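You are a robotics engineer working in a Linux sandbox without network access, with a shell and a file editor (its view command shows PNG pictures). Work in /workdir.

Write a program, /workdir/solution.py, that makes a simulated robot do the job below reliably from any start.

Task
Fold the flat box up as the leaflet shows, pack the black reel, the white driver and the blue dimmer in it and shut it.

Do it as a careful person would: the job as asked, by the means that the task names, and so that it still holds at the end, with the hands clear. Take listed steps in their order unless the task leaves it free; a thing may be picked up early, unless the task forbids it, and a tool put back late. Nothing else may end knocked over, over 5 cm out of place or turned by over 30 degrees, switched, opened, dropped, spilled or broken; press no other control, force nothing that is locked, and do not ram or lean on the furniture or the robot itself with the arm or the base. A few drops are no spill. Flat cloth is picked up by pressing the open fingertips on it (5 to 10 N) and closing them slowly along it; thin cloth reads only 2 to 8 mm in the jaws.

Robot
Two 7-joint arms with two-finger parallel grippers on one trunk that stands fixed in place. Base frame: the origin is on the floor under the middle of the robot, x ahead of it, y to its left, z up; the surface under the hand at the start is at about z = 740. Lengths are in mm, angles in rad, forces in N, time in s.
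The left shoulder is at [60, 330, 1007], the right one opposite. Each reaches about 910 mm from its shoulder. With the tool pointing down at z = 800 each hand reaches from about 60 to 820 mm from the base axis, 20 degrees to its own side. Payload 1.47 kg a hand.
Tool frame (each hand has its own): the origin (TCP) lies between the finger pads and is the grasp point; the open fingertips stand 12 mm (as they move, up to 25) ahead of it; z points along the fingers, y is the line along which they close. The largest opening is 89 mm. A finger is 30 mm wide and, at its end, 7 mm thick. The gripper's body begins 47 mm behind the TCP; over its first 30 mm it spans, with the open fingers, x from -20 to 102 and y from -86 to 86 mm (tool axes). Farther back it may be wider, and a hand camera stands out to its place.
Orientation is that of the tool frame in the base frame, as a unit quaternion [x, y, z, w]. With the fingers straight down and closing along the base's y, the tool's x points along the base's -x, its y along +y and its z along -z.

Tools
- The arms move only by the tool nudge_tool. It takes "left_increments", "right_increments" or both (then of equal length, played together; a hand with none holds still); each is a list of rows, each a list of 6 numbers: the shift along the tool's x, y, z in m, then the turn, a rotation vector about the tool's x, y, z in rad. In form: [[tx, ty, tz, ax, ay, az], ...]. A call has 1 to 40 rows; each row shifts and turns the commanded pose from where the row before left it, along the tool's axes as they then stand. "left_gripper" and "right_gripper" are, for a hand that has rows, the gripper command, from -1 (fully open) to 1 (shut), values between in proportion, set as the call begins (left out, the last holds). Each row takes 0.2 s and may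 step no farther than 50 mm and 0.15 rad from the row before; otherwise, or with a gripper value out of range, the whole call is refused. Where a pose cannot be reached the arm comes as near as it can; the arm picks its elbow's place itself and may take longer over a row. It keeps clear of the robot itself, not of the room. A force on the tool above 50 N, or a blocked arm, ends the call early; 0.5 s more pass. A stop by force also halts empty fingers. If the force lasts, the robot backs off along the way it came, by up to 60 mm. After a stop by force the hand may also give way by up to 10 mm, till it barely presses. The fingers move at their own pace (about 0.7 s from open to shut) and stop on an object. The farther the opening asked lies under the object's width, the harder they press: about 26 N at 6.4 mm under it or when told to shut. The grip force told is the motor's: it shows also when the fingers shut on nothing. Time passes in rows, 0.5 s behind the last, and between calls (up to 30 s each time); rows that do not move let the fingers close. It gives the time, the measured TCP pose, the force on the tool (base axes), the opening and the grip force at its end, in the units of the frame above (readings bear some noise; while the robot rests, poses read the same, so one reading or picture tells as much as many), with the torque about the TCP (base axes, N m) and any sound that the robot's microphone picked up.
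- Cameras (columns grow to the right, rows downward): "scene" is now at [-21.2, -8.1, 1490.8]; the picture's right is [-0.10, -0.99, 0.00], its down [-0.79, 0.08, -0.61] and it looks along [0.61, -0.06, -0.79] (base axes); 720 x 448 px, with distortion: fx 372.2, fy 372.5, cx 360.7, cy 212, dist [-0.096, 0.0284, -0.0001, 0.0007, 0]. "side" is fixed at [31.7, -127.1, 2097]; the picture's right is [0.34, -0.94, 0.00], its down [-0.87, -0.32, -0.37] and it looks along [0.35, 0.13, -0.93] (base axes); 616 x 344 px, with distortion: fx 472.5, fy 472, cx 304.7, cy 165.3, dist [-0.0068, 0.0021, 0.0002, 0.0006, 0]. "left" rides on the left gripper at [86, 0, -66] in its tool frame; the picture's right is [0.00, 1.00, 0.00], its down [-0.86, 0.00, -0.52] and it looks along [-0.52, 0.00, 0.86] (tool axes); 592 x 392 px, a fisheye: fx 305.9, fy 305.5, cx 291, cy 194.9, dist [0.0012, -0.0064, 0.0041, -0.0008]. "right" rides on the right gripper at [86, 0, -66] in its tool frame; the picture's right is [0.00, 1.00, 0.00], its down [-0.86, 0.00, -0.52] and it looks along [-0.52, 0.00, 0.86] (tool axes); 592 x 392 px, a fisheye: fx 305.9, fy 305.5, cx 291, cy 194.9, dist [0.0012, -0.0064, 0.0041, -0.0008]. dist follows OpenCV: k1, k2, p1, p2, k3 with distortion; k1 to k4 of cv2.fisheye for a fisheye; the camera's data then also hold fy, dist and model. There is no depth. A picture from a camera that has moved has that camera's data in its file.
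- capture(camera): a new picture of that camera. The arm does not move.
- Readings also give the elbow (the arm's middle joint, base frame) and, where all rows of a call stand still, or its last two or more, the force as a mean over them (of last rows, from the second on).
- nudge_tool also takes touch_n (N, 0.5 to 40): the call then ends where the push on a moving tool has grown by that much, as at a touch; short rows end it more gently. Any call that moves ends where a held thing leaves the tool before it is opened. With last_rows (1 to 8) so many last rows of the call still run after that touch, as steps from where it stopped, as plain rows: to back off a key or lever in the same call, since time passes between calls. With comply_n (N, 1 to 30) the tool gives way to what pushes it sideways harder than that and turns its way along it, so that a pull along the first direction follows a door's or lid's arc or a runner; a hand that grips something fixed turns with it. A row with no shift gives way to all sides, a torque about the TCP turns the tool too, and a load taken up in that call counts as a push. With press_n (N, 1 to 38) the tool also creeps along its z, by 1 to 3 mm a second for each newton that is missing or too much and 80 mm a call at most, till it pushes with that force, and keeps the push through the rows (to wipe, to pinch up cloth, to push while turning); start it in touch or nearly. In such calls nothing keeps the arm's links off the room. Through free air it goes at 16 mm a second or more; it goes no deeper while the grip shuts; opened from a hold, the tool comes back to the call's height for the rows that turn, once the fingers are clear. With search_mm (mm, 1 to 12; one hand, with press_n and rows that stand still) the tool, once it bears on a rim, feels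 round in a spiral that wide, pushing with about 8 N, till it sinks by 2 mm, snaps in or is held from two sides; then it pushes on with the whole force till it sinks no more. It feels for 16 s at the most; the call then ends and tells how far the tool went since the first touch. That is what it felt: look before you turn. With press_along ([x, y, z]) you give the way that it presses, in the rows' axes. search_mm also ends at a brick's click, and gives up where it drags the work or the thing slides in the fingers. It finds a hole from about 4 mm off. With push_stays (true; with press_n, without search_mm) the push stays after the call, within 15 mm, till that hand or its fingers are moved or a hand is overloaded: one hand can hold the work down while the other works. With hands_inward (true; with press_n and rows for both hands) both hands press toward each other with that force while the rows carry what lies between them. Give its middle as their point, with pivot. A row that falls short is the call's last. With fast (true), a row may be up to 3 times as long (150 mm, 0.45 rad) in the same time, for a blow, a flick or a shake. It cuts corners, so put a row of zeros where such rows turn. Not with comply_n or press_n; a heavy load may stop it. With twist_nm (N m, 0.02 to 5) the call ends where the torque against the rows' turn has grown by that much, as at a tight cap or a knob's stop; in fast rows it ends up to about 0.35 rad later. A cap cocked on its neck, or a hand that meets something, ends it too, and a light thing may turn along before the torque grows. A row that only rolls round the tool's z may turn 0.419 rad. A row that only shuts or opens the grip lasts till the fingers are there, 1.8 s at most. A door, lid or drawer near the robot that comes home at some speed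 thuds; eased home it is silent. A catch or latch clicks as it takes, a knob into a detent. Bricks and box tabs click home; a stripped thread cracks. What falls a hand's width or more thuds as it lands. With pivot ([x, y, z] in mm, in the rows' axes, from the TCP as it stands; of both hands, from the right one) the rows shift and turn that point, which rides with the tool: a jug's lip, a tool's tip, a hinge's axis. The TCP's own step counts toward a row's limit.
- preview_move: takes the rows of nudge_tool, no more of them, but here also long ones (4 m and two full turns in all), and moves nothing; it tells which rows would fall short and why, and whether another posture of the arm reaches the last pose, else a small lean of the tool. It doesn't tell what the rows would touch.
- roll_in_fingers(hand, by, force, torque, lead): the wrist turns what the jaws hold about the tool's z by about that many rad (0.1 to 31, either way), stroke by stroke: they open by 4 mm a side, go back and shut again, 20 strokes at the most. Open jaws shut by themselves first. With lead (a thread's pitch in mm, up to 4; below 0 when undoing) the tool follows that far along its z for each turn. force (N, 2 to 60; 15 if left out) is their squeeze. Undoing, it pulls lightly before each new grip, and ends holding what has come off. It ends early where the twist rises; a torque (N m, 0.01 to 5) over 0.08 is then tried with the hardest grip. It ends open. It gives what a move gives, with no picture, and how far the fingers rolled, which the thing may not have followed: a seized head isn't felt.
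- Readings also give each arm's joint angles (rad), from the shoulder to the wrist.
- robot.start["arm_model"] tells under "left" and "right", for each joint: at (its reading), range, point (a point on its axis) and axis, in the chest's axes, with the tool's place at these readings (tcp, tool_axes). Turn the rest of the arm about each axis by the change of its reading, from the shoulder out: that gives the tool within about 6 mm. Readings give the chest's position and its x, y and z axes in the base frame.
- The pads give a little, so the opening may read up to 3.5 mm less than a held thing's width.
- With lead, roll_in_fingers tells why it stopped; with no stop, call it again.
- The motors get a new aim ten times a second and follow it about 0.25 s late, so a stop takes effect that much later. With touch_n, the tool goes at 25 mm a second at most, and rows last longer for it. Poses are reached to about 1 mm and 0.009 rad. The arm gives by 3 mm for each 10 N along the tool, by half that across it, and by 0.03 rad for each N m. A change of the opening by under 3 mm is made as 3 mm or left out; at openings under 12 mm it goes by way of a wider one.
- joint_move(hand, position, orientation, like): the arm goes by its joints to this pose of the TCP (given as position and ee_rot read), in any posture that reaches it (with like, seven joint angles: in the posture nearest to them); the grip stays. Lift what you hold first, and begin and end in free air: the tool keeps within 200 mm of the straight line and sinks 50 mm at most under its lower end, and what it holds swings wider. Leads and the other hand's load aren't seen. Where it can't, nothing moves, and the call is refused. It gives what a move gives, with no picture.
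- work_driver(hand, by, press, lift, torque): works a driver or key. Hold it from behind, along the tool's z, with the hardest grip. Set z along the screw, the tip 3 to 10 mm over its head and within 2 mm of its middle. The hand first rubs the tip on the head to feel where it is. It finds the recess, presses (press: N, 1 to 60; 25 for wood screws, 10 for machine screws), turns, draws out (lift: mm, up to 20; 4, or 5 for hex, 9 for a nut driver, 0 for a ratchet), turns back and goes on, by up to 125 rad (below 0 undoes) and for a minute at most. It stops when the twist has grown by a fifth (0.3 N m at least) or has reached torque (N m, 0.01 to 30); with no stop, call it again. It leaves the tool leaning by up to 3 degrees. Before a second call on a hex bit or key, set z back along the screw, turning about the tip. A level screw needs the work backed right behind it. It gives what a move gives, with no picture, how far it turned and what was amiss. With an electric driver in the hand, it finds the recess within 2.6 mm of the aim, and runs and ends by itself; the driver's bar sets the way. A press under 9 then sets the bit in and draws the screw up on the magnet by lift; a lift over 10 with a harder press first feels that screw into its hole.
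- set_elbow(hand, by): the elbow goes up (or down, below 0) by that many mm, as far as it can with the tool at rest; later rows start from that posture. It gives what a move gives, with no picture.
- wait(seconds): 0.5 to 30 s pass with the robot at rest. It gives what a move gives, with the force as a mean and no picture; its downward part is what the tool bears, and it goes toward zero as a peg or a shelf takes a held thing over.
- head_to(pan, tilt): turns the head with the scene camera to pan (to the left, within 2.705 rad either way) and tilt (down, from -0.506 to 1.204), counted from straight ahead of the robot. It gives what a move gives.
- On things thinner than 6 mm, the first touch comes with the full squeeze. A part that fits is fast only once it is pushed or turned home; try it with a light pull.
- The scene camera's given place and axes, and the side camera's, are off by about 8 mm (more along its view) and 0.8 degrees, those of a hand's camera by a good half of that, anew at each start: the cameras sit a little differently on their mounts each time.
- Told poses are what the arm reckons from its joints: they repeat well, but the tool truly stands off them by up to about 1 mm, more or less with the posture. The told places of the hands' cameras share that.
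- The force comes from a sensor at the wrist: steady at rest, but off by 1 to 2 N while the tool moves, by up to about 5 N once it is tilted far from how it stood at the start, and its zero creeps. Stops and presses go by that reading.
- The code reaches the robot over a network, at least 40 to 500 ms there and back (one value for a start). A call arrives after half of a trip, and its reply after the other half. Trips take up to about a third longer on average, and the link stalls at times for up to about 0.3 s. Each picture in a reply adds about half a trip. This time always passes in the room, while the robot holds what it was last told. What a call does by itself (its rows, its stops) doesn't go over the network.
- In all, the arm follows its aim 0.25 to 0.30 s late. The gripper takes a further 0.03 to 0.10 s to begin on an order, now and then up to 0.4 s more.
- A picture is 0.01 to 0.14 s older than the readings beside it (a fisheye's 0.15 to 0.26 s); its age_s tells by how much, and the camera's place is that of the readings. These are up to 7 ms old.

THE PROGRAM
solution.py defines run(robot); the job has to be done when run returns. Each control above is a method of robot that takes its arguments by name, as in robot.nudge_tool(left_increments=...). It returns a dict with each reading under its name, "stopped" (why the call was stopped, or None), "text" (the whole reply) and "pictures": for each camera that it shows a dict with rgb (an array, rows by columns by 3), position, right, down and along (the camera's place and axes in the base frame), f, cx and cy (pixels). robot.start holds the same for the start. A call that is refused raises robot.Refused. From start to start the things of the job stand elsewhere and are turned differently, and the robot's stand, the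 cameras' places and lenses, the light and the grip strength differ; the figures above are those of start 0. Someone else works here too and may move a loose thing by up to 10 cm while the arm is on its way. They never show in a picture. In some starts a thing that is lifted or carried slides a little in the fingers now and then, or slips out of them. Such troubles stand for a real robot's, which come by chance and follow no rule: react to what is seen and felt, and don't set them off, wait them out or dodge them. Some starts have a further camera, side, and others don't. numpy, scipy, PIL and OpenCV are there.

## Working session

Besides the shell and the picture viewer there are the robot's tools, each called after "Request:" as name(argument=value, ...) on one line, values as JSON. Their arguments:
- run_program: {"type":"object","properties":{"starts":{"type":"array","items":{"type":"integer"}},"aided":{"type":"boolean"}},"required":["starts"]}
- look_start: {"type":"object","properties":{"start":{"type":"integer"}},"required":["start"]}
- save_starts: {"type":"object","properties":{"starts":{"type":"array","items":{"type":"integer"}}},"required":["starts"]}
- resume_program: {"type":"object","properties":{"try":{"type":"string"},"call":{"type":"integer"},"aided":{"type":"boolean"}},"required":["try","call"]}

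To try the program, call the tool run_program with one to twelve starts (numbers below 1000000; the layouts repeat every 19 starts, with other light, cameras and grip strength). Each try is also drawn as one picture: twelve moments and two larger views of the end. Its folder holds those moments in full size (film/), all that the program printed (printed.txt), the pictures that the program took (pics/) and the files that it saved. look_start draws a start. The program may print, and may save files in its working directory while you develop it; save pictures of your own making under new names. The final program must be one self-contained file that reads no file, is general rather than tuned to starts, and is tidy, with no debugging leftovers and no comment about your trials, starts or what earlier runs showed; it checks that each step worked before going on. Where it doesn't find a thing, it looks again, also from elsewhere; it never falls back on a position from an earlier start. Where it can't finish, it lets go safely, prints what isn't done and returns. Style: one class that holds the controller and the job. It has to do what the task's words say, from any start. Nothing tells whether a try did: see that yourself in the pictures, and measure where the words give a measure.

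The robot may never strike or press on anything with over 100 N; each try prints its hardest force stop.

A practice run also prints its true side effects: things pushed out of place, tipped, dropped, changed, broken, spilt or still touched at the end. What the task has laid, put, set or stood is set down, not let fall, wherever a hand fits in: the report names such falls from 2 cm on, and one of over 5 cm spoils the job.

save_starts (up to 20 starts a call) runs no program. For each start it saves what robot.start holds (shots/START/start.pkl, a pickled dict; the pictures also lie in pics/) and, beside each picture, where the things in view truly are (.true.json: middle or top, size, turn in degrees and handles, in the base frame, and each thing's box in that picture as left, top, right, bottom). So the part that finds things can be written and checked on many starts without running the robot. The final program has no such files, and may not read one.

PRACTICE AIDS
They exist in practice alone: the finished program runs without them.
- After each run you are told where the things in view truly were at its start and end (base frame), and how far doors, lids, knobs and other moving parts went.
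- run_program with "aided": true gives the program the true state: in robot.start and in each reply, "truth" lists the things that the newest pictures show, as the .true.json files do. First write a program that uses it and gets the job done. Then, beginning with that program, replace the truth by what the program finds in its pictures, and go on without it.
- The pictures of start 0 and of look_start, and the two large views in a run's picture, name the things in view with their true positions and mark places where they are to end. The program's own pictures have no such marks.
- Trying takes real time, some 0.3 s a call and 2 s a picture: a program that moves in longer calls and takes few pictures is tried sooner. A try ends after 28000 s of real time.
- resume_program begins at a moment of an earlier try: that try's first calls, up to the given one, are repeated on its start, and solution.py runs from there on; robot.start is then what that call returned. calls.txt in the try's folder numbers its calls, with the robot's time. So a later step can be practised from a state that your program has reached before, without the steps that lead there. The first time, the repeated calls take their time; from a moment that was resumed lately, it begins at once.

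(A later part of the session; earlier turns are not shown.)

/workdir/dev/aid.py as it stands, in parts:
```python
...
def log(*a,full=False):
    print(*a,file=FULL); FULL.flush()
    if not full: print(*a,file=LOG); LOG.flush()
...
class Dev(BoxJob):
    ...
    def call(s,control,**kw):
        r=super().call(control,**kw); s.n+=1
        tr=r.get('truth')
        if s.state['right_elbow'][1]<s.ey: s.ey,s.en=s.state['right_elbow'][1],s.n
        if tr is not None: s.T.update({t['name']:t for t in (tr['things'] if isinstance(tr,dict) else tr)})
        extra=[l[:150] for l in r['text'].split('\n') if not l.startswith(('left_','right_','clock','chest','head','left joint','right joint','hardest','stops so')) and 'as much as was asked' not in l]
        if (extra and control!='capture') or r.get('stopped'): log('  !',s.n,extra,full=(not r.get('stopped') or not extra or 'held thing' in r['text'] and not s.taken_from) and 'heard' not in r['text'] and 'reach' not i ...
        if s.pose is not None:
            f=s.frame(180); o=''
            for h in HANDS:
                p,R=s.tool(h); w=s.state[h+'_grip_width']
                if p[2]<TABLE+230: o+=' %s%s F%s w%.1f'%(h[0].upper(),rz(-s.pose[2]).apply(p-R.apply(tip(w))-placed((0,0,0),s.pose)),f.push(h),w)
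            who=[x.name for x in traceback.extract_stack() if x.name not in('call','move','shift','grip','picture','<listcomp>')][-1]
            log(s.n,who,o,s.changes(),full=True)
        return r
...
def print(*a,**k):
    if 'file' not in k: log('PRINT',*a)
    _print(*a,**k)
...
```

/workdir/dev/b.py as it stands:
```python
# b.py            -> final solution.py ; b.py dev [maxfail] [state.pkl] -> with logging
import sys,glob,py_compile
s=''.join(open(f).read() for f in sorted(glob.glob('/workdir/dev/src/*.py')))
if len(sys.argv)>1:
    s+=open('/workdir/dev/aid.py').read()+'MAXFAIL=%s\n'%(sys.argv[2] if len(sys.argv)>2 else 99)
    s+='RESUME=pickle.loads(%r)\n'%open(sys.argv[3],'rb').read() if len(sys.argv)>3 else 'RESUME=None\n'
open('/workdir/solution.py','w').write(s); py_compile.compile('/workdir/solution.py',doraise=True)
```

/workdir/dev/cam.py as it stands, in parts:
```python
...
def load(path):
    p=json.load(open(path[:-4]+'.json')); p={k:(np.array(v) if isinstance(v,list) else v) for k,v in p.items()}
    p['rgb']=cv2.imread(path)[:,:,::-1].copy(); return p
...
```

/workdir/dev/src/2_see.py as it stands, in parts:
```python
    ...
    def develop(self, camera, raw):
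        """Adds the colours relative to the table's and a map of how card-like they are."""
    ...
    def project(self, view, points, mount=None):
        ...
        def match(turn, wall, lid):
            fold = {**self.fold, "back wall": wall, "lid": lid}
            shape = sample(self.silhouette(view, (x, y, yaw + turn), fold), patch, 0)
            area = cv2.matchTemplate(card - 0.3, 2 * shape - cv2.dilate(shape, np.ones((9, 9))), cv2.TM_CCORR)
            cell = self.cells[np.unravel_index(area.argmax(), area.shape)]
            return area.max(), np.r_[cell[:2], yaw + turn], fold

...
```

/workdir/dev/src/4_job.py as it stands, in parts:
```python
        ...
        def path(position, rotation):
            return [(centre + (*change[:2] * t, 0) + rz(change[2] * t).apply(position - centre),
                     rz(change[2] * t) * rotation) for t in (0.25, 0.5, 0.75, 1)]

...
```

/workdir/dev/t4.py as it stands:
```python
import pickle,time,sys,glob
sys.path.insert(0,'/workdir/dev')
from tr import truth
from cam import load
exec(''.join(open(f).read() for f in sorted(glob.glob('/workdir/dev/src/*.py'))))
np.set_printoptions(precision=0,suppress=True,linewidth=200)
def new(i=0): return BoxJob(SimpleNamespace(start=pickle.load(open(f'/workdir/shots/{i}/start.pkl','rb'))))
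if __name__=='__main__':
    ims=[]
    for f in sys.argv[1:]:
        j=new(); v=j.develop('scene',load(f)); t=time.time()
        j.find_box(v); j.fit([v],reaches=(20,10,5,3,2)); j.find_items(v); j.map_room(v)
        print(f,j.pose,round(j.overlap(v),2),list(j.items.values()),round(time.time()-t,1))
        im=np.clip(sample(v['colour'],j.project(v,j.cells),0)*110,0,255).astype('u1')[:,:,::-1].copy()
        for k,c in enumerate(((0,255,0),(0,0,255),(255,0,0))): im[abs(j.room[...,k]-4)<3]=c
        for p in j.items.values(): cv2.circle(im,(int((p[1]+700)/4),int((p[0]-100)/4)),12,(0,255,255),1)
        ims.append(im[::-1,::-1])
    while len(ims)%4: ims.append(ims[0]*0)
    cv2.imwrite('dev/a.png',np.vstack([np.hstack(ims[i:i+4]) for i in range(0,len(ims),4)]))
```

View /workdir/dev/a.png

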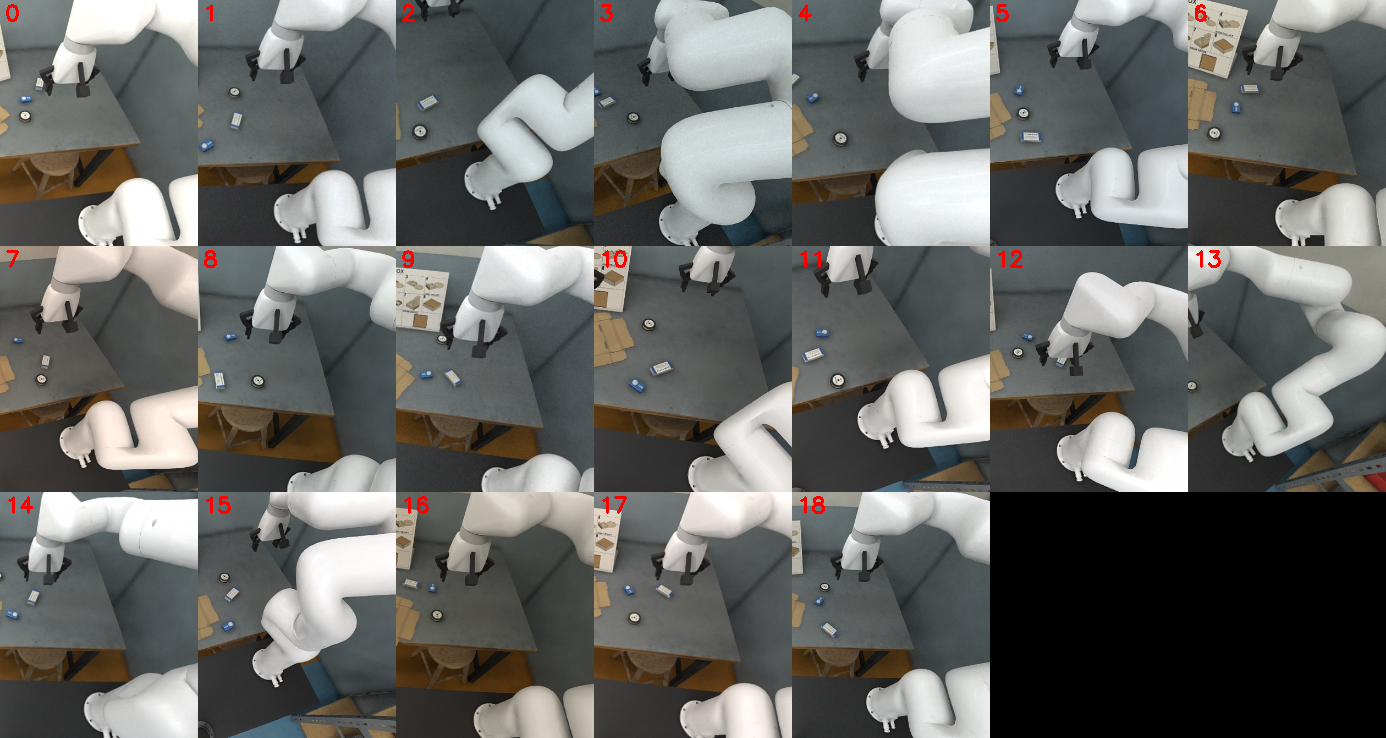

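```bash
cd /workdir && ls -d runs/*start8; for d in runs/*start8; do grep -h -i -E "block|force|wall" $d/log.txt | head -3 | cut -c1-250; done; python3 - <<'EOF'
import re,glob
for d in sorted(glob.glob('runs/04[3567]*')):
    L=open(d+'/full.txt').read().split('\n'); o=[]
    for i,l in enumerate(L):
        m=re.match(r'   J (\w) \[(.*?)\]',l)
        if m:
            q=[float(x) for x in m.group(2).split()]
            if abs(q[2])>95 : o.append(m.group(1)+str([int(x) for x in q[:4]]))
    print(d[5:],' '.join(o[:6]))
EOF
python3 - <<'EOF'
import re
L=open('/workdir/runs/047_start52/full.txt').read().split('\n')
for i,l in enumerate(L):
    if re.match(r'(19\d|20\d|210) ',l) or (l.startswith('   J') and re.match(r'(19\d|20\d|210) ',L[i-1])): print(l[:130])
EOF
```

```text
runs/032_start8
runs/033_start8
runs/034_start8
runs/035_start8
runs/036_start8
  ! 2 ['the right forearm leant on something, up to 18 N', 'stops so far: 1', 'stopped in row 11 (right hand): the arm was blocked (forearm on something outside); the commanded pose is now the measured one']
  ! 4 ['the right forearm leant on something, up to 52 N', 'hardest press of base, trunk or arm so far: 51 N', 'stops so far: 2', 'stopped (right hand): the arm was blocked (forearm on something outside); the commanded pose is now the measured one']
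  ! 14 ['the right forearm leant on something, up to 64 N', 'hardest press of base, trunk or arm so far: 60 N', 'stops so far: 3', 'stopped in row 5 (right hand): the arm was blocked (forearm on something outside); the commanded pose is now the measu
472-498 wall  BW20/21 L38/37 F44/51
{'name': 'flat box back wall', 'centre': [570.0, 14.0, 741.0], 'moves': 'turns', 'axis': [0.97, 0.22, 0.0], 'pivot': [576.0, -10.0, 742.0], 'now': -0.0, 'shut_open': [90.0, 0.0]}
433-461 wall FAILED BW-2/3 L16/10 F41/55
PRINT While trying to raise the back wall: the fingers missed the edge of the back wall
461-483 wall FAILED BW5/5 L16/16 F41/71
043_start3 l[-116, 47, 132, 103]
043_start4 r[-86, 48, 131, 102]
043_start5 
043_start6 
045_start10 r[-109, 33, 136, 104]
045_start11 r[-75, 57, 133, 100] r[-46, -26, 110, 120] r[-92, 44, 132, 103] l[-98, 61, 135, 100]
045_start12 r[-47, -31, 99, 125]
045_start13 
045_start14 
045_start9 r[-72, 60, 134, 100]
046_start11 r[-81, 51, 131, 100] r[-74, 58, 134, 100] l[-102, 59, 134, 101]
046_start16 l[-122, 43, 133, 103]
046_start17 
047_start38 l[-51, 56, 102, 122] l[-103, 56, 133, 100]
047_start39 
047_start40 r[-72, -37, 122, 110] r[-80, 54, 133, 101]
047_start45 l[-104, 57, 134, 101]
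047_start46 r[-113, 31, 138, 104] l[-120, 44, 132, 103] r[-54, -32, 106, 118]
047_start52 r[-73, 58, 134, 100]
047_start53 l[-100, 59, 135, 100] l[-41, -12, 98, 131]
047_start56 
190 rise  L[-81.2 -30.1 115.7] F[ 0.3 -0.1  0.2] w30.1 
191 travel  
   J l [  -2.  -21.  -16.  105.   -6.   95. -107.] [490. 108. 113.] e2.4
192 survey  
192   at [432.  261.8  -6.6] err [ 1.  -1.2 -0.6] margins [32.  9.]
193 travel  L[ -0.9  45.3 109.4] F[-0.4 -0.3 -0. ] w0.0 
   J l [ -4.   1. -12. 136.  37.  64. -45.] [361.  74.  37.] e1.1
194 travel  L[ -0.6  44.9 109.6] F[ 0.4  0.2 -0. ] w0.0 R[-122.8  -92.8  111.5] F[ 0.   0.5 -0.2] w0.0 
   J r [ 33.  40.  49.  88. -38.  77.  97.] [541.  80.  78.] e1.6
195 track  L[ -0.6  44.9 109.6] F[ 0.4  0.2 -0. ] w0.0 R[-122.8  -92.8  111.5] F[-0. -0. -0.] w0.0 
196 track  L[ -0.6  44.9 109.6] F[ 0.4  0.2 -0. ] w0.0 R[-122.8  -92.8  111.5] F[-0. -0. -0.] w0.0 
196 TRACK [ 1.  -1.2 -0.6] [ 0.6 -1.7 -0.7]
197 press  L[-0.1 45.2 10.9] F[ 0.1  0.3 -0.1] w0.0 R[-122.4  -92.4  111.4] F[-0.2 -0.2  0.1] w0.0 
198 press  L[ 0.6 45.1  4.8] F[ 2.4  0.4 -6.7] w0.0 R[-122.5  -92.5  111.4] F[-0.2 -0.1  0.1] w0.0 
199 press  L[ 0.6 45.1  4.1] F[  4.6   1.  -17.4] w0.0 R[-122.6  -92.6  111.5] F[-0.2 -0.2  0.2] w0.0 
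200 press  L[ 0.6 45.1  4.1] F[  3.1   1.8 -26.6] w0.0 R[-122.6  -92.7  111.5] F[-0.1 -0.2  0.1] w0.0 
201 press  L[ 0.6 45.2  4. ] F[  0.8   0.2 -27.4] w0.0 R[-122.6  -92.7  111.5] F[-0.2 -0.3  0.1] w0.0 
202 fold_ear  L[ 0.6 45.2  4. ] F[  0.9   0.2 -27.8] w0.0 R[-123.4  -92.9   10.9] F[-0.1 -0.4 -0. ] w0.0 
203 fold_ear  L[ 0.6 45.2  4. ] F[  0.8  -0.  -27.5] w0.0 R[-52.5 -49.7  11.7] F[-0.9 -0.5  0.3] w0.0 NS=87 NFE=161
204 fold_ear  L[ 0.6 45.2  4. ] F[  0.8  -0.  -27.5] w0.0 R[ -58.1 -118.7   69.8] F[ 0.3 -0.7  0.3] w0.0 NFE=92
205 fold_ear  L[ 0.6 45.2  4. ] F[  0.6   0.2 -27.3] w0.0 R[-111.4  -60.5   35.2] F[-0.3 -0.4  0.2] w0.0 NS=92
206 rise  L[ 0.7 45.2  4. ] F[  0.3   0.3 -26.7] w0.0 R[-111.3  -59.2  114.1] F[-0.5 -0.5  0.3] w0.0 
207 rise  L[ 0.7 45.1  5.7] F[ 0.6  0.6 -2. ] w0.0 R[-111.7  -58.8  114.6] F[-0.1 -0.6  0.2] w0.0 
208 rise  L[  0.8  45.3 120. ] F[ 0.3  0.3 -0.1] w0.0 R[-111.8  -58.7  114.6] F[-0.1 -0.5  0.2] w0.0 
209 travel  
   J r [-73.  58. 134. 100. -45. 120. -38.] [491. 108. -85.] e2.5
210 park  
```

```bash
cd /workdir && head -12 runs/032_start8/full.txt | cut -c1-200; ls shots/*/pics/000_side.png | tr '\n' ' '; python3 - <<'EOF'
import cv2,glob,numpy as np
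a=cv2.imread([p for p in sorted(glob.glob('/workdir/runs/047_start52/pics/*scene.png')) if '000_' not in p][0]); 
f=sorted(glob.glob('/workdir/runs/047_start52/film/*'));print(f[:3],len(f))
b=cv2.imread(f[5]); b=cv2.resize(b,(int(b.shape[1]*448/b.shape[0]),448))
cv2.imwrite('/workdir/dev/a.png',np.hstack([a,b]))
EOF
```

```text
  ! 2 ['the right forearm leant on something, up to 18 N', 'stops so far: 1', 'stopped in row 11 (right hand): the arm was blocked (forearm on something outside); the commanded pose is now the measure
   J l [  24.  -44.  -29.  136.  -20.   84. -115.] [347.  88. 122.] e80.0
   J r [  28.  -40.  -27.  137.  -17.   80. -110.] [ 347.   88. -122.] e124.9
  ! 3 ['the right forearm leant on something, up to 13 N', 'stops so far: 1']
  ! 4 ['the right forearm leant on something, up to 52 N', 'hardest press of base, trunk or arm so far: 51 N', 'stops so far: 2', 'stopped (right hand): the arm was blocked (forearm on something outsi
  ! 6 ['hardest press of base, trunk or arm so far: 51 N', 'stops so far: 2']
6 travel  L[ 17.1  41.7 192.5] F[ 0.4  0.5 -0.1] w88.9 [485. 221.  21.]
   J l [   0.   -6.   -5.  130.   28.   62. -110.] [386.  73. 104.] e0.7
7 look_down  L[ 17.1  41.7 192.5] F[-0. -0. -0.] w88.9 
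  ! 8 ['hardest press of base, trunk or arm so far: 51 N', 'stops so far: 2']
8 travel  L[-59.5 -82.9 208.2] F[-1.4  0.1 -0.8] w88.9 
   J l [-15. -27.  46. 146.  11.  32.  23.] [317.  46. -42.] e1.1
shots/0/pics/000_side.png shots/1/pics/000_side.png shots/10/pics/000_side.png shots/11/pics/000_side.png shots/12/pics/000_side.png shots/13/pics/000_side.png shots/14/pics/000_side.png shots/15/pics/000_side.png shots/16/pics/000_side.png shots/17/pics/000_side.png shots/18/pics/000_side.png shots/2/pics/000_side.png shots/3/pics/000_side.png shots/4/pics/000_side.png shots/5/pics/000_side.png shots/6/pics/000_side.png shots/7/pics/000_side.png shots/8/pics/000_side.png shots/9/pics/000_side.png ['/workdir/runs/047_start52/film/00_0s.png', '/workdir/runs/047_start52/film/01_73s.png', '/workdir/runs/047_start52/film/02_171s.png'] 12
```

View /workdir/dev/a.png

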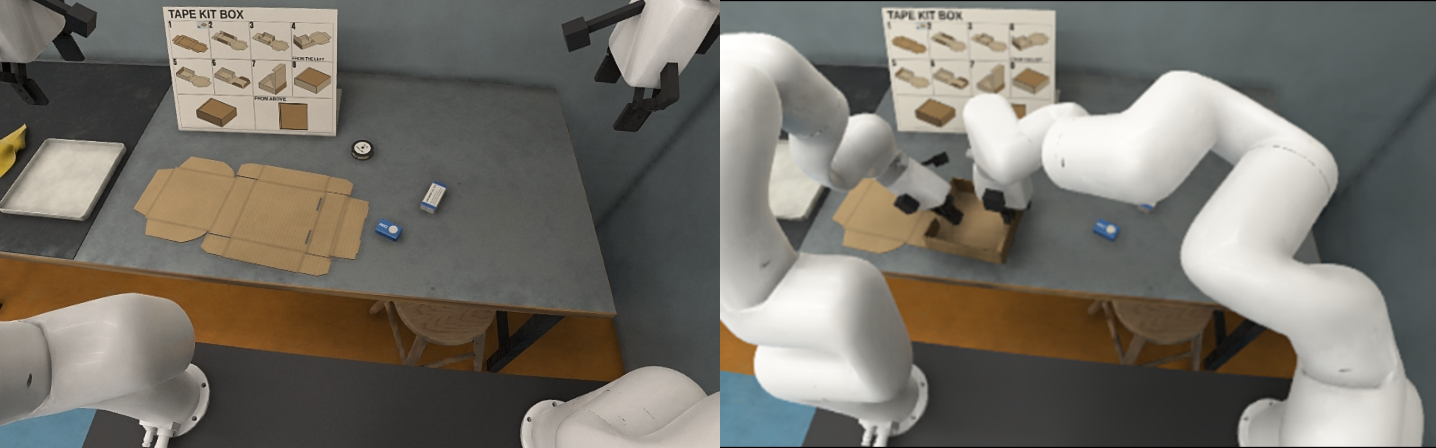

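```bash
cd /workdir && cat > /tmp/a.py <<'EOF'
import sys,os,re; sys.path.insert(0,'/workdir/dev')
from t6 import *
f=[p for p in sorted(glob.glob('/workdir/runs/047_start52/pics/*scene.png')) if '000_' not in p][0]
j=new(); v=j.develop('scene',load(f))
for px in ((614,322),(624,372)):
    print(least_squares(lambda p:j.project(v,np.r_[p,0])-px,[400,-600]).x)
ims=[cv2.imread(f'/workdir/shots/{k}/pics/000_side.png') for k in (14,8)]
cv2.imwrite('/workdir/dev/a.png',np.hstack([cv2.resize(i,(616,344)) for i in ims]))
EOF
python3 /tmp/a.py
```

```text
[ 558.3 -917.8]
[ 369.6 -912.6]
```

View /workdir/dev/a.png

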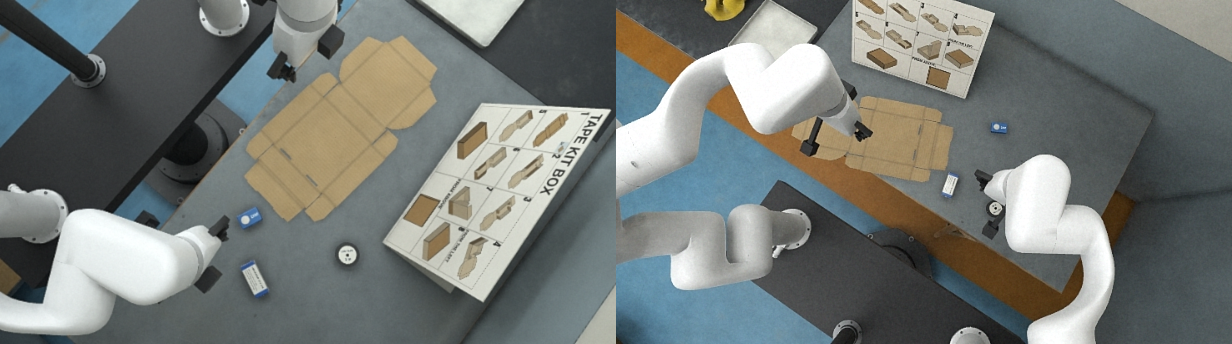

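```bash
cd /workdir; sed -i "s/if s.state\['right_elbow'\]\[1\]<s.ey: s.ey,s.en=s.state\['right_elbow'\]\[1\],s.n/if sum(s.state['right_elbow'][:2])<s.ey: s.ey,s.en=int(sum(s.state['right_elbow'][:2])),(s.n,*np.int32(s.state['right_elbow'][:2]).tolist())/" dev/aid.py && python3 dev/b.py dev && cat > dev/s.sh <<'EOF'
# s.sh N : very short logs
for d in $(ls -d /workdir/runs/* | tail -$1); do echo -n "== ${d##*/} "; grep -E "FAILED|lid|slide|!|^end|Error|File" $d/log.txt | grep -v "heard: click, click" | sed -E 's/ +/ /g; s/\[ /[/g; s/\.[0-9]? ?\]/]/g; s/([0-9])\.[0-9]? /\1 /g; s/ [NF]BE[0-9/]+//g' | cut -c1-150 | tr '\n' '|'; echo; done
EOF
```

```text
(no output)
```

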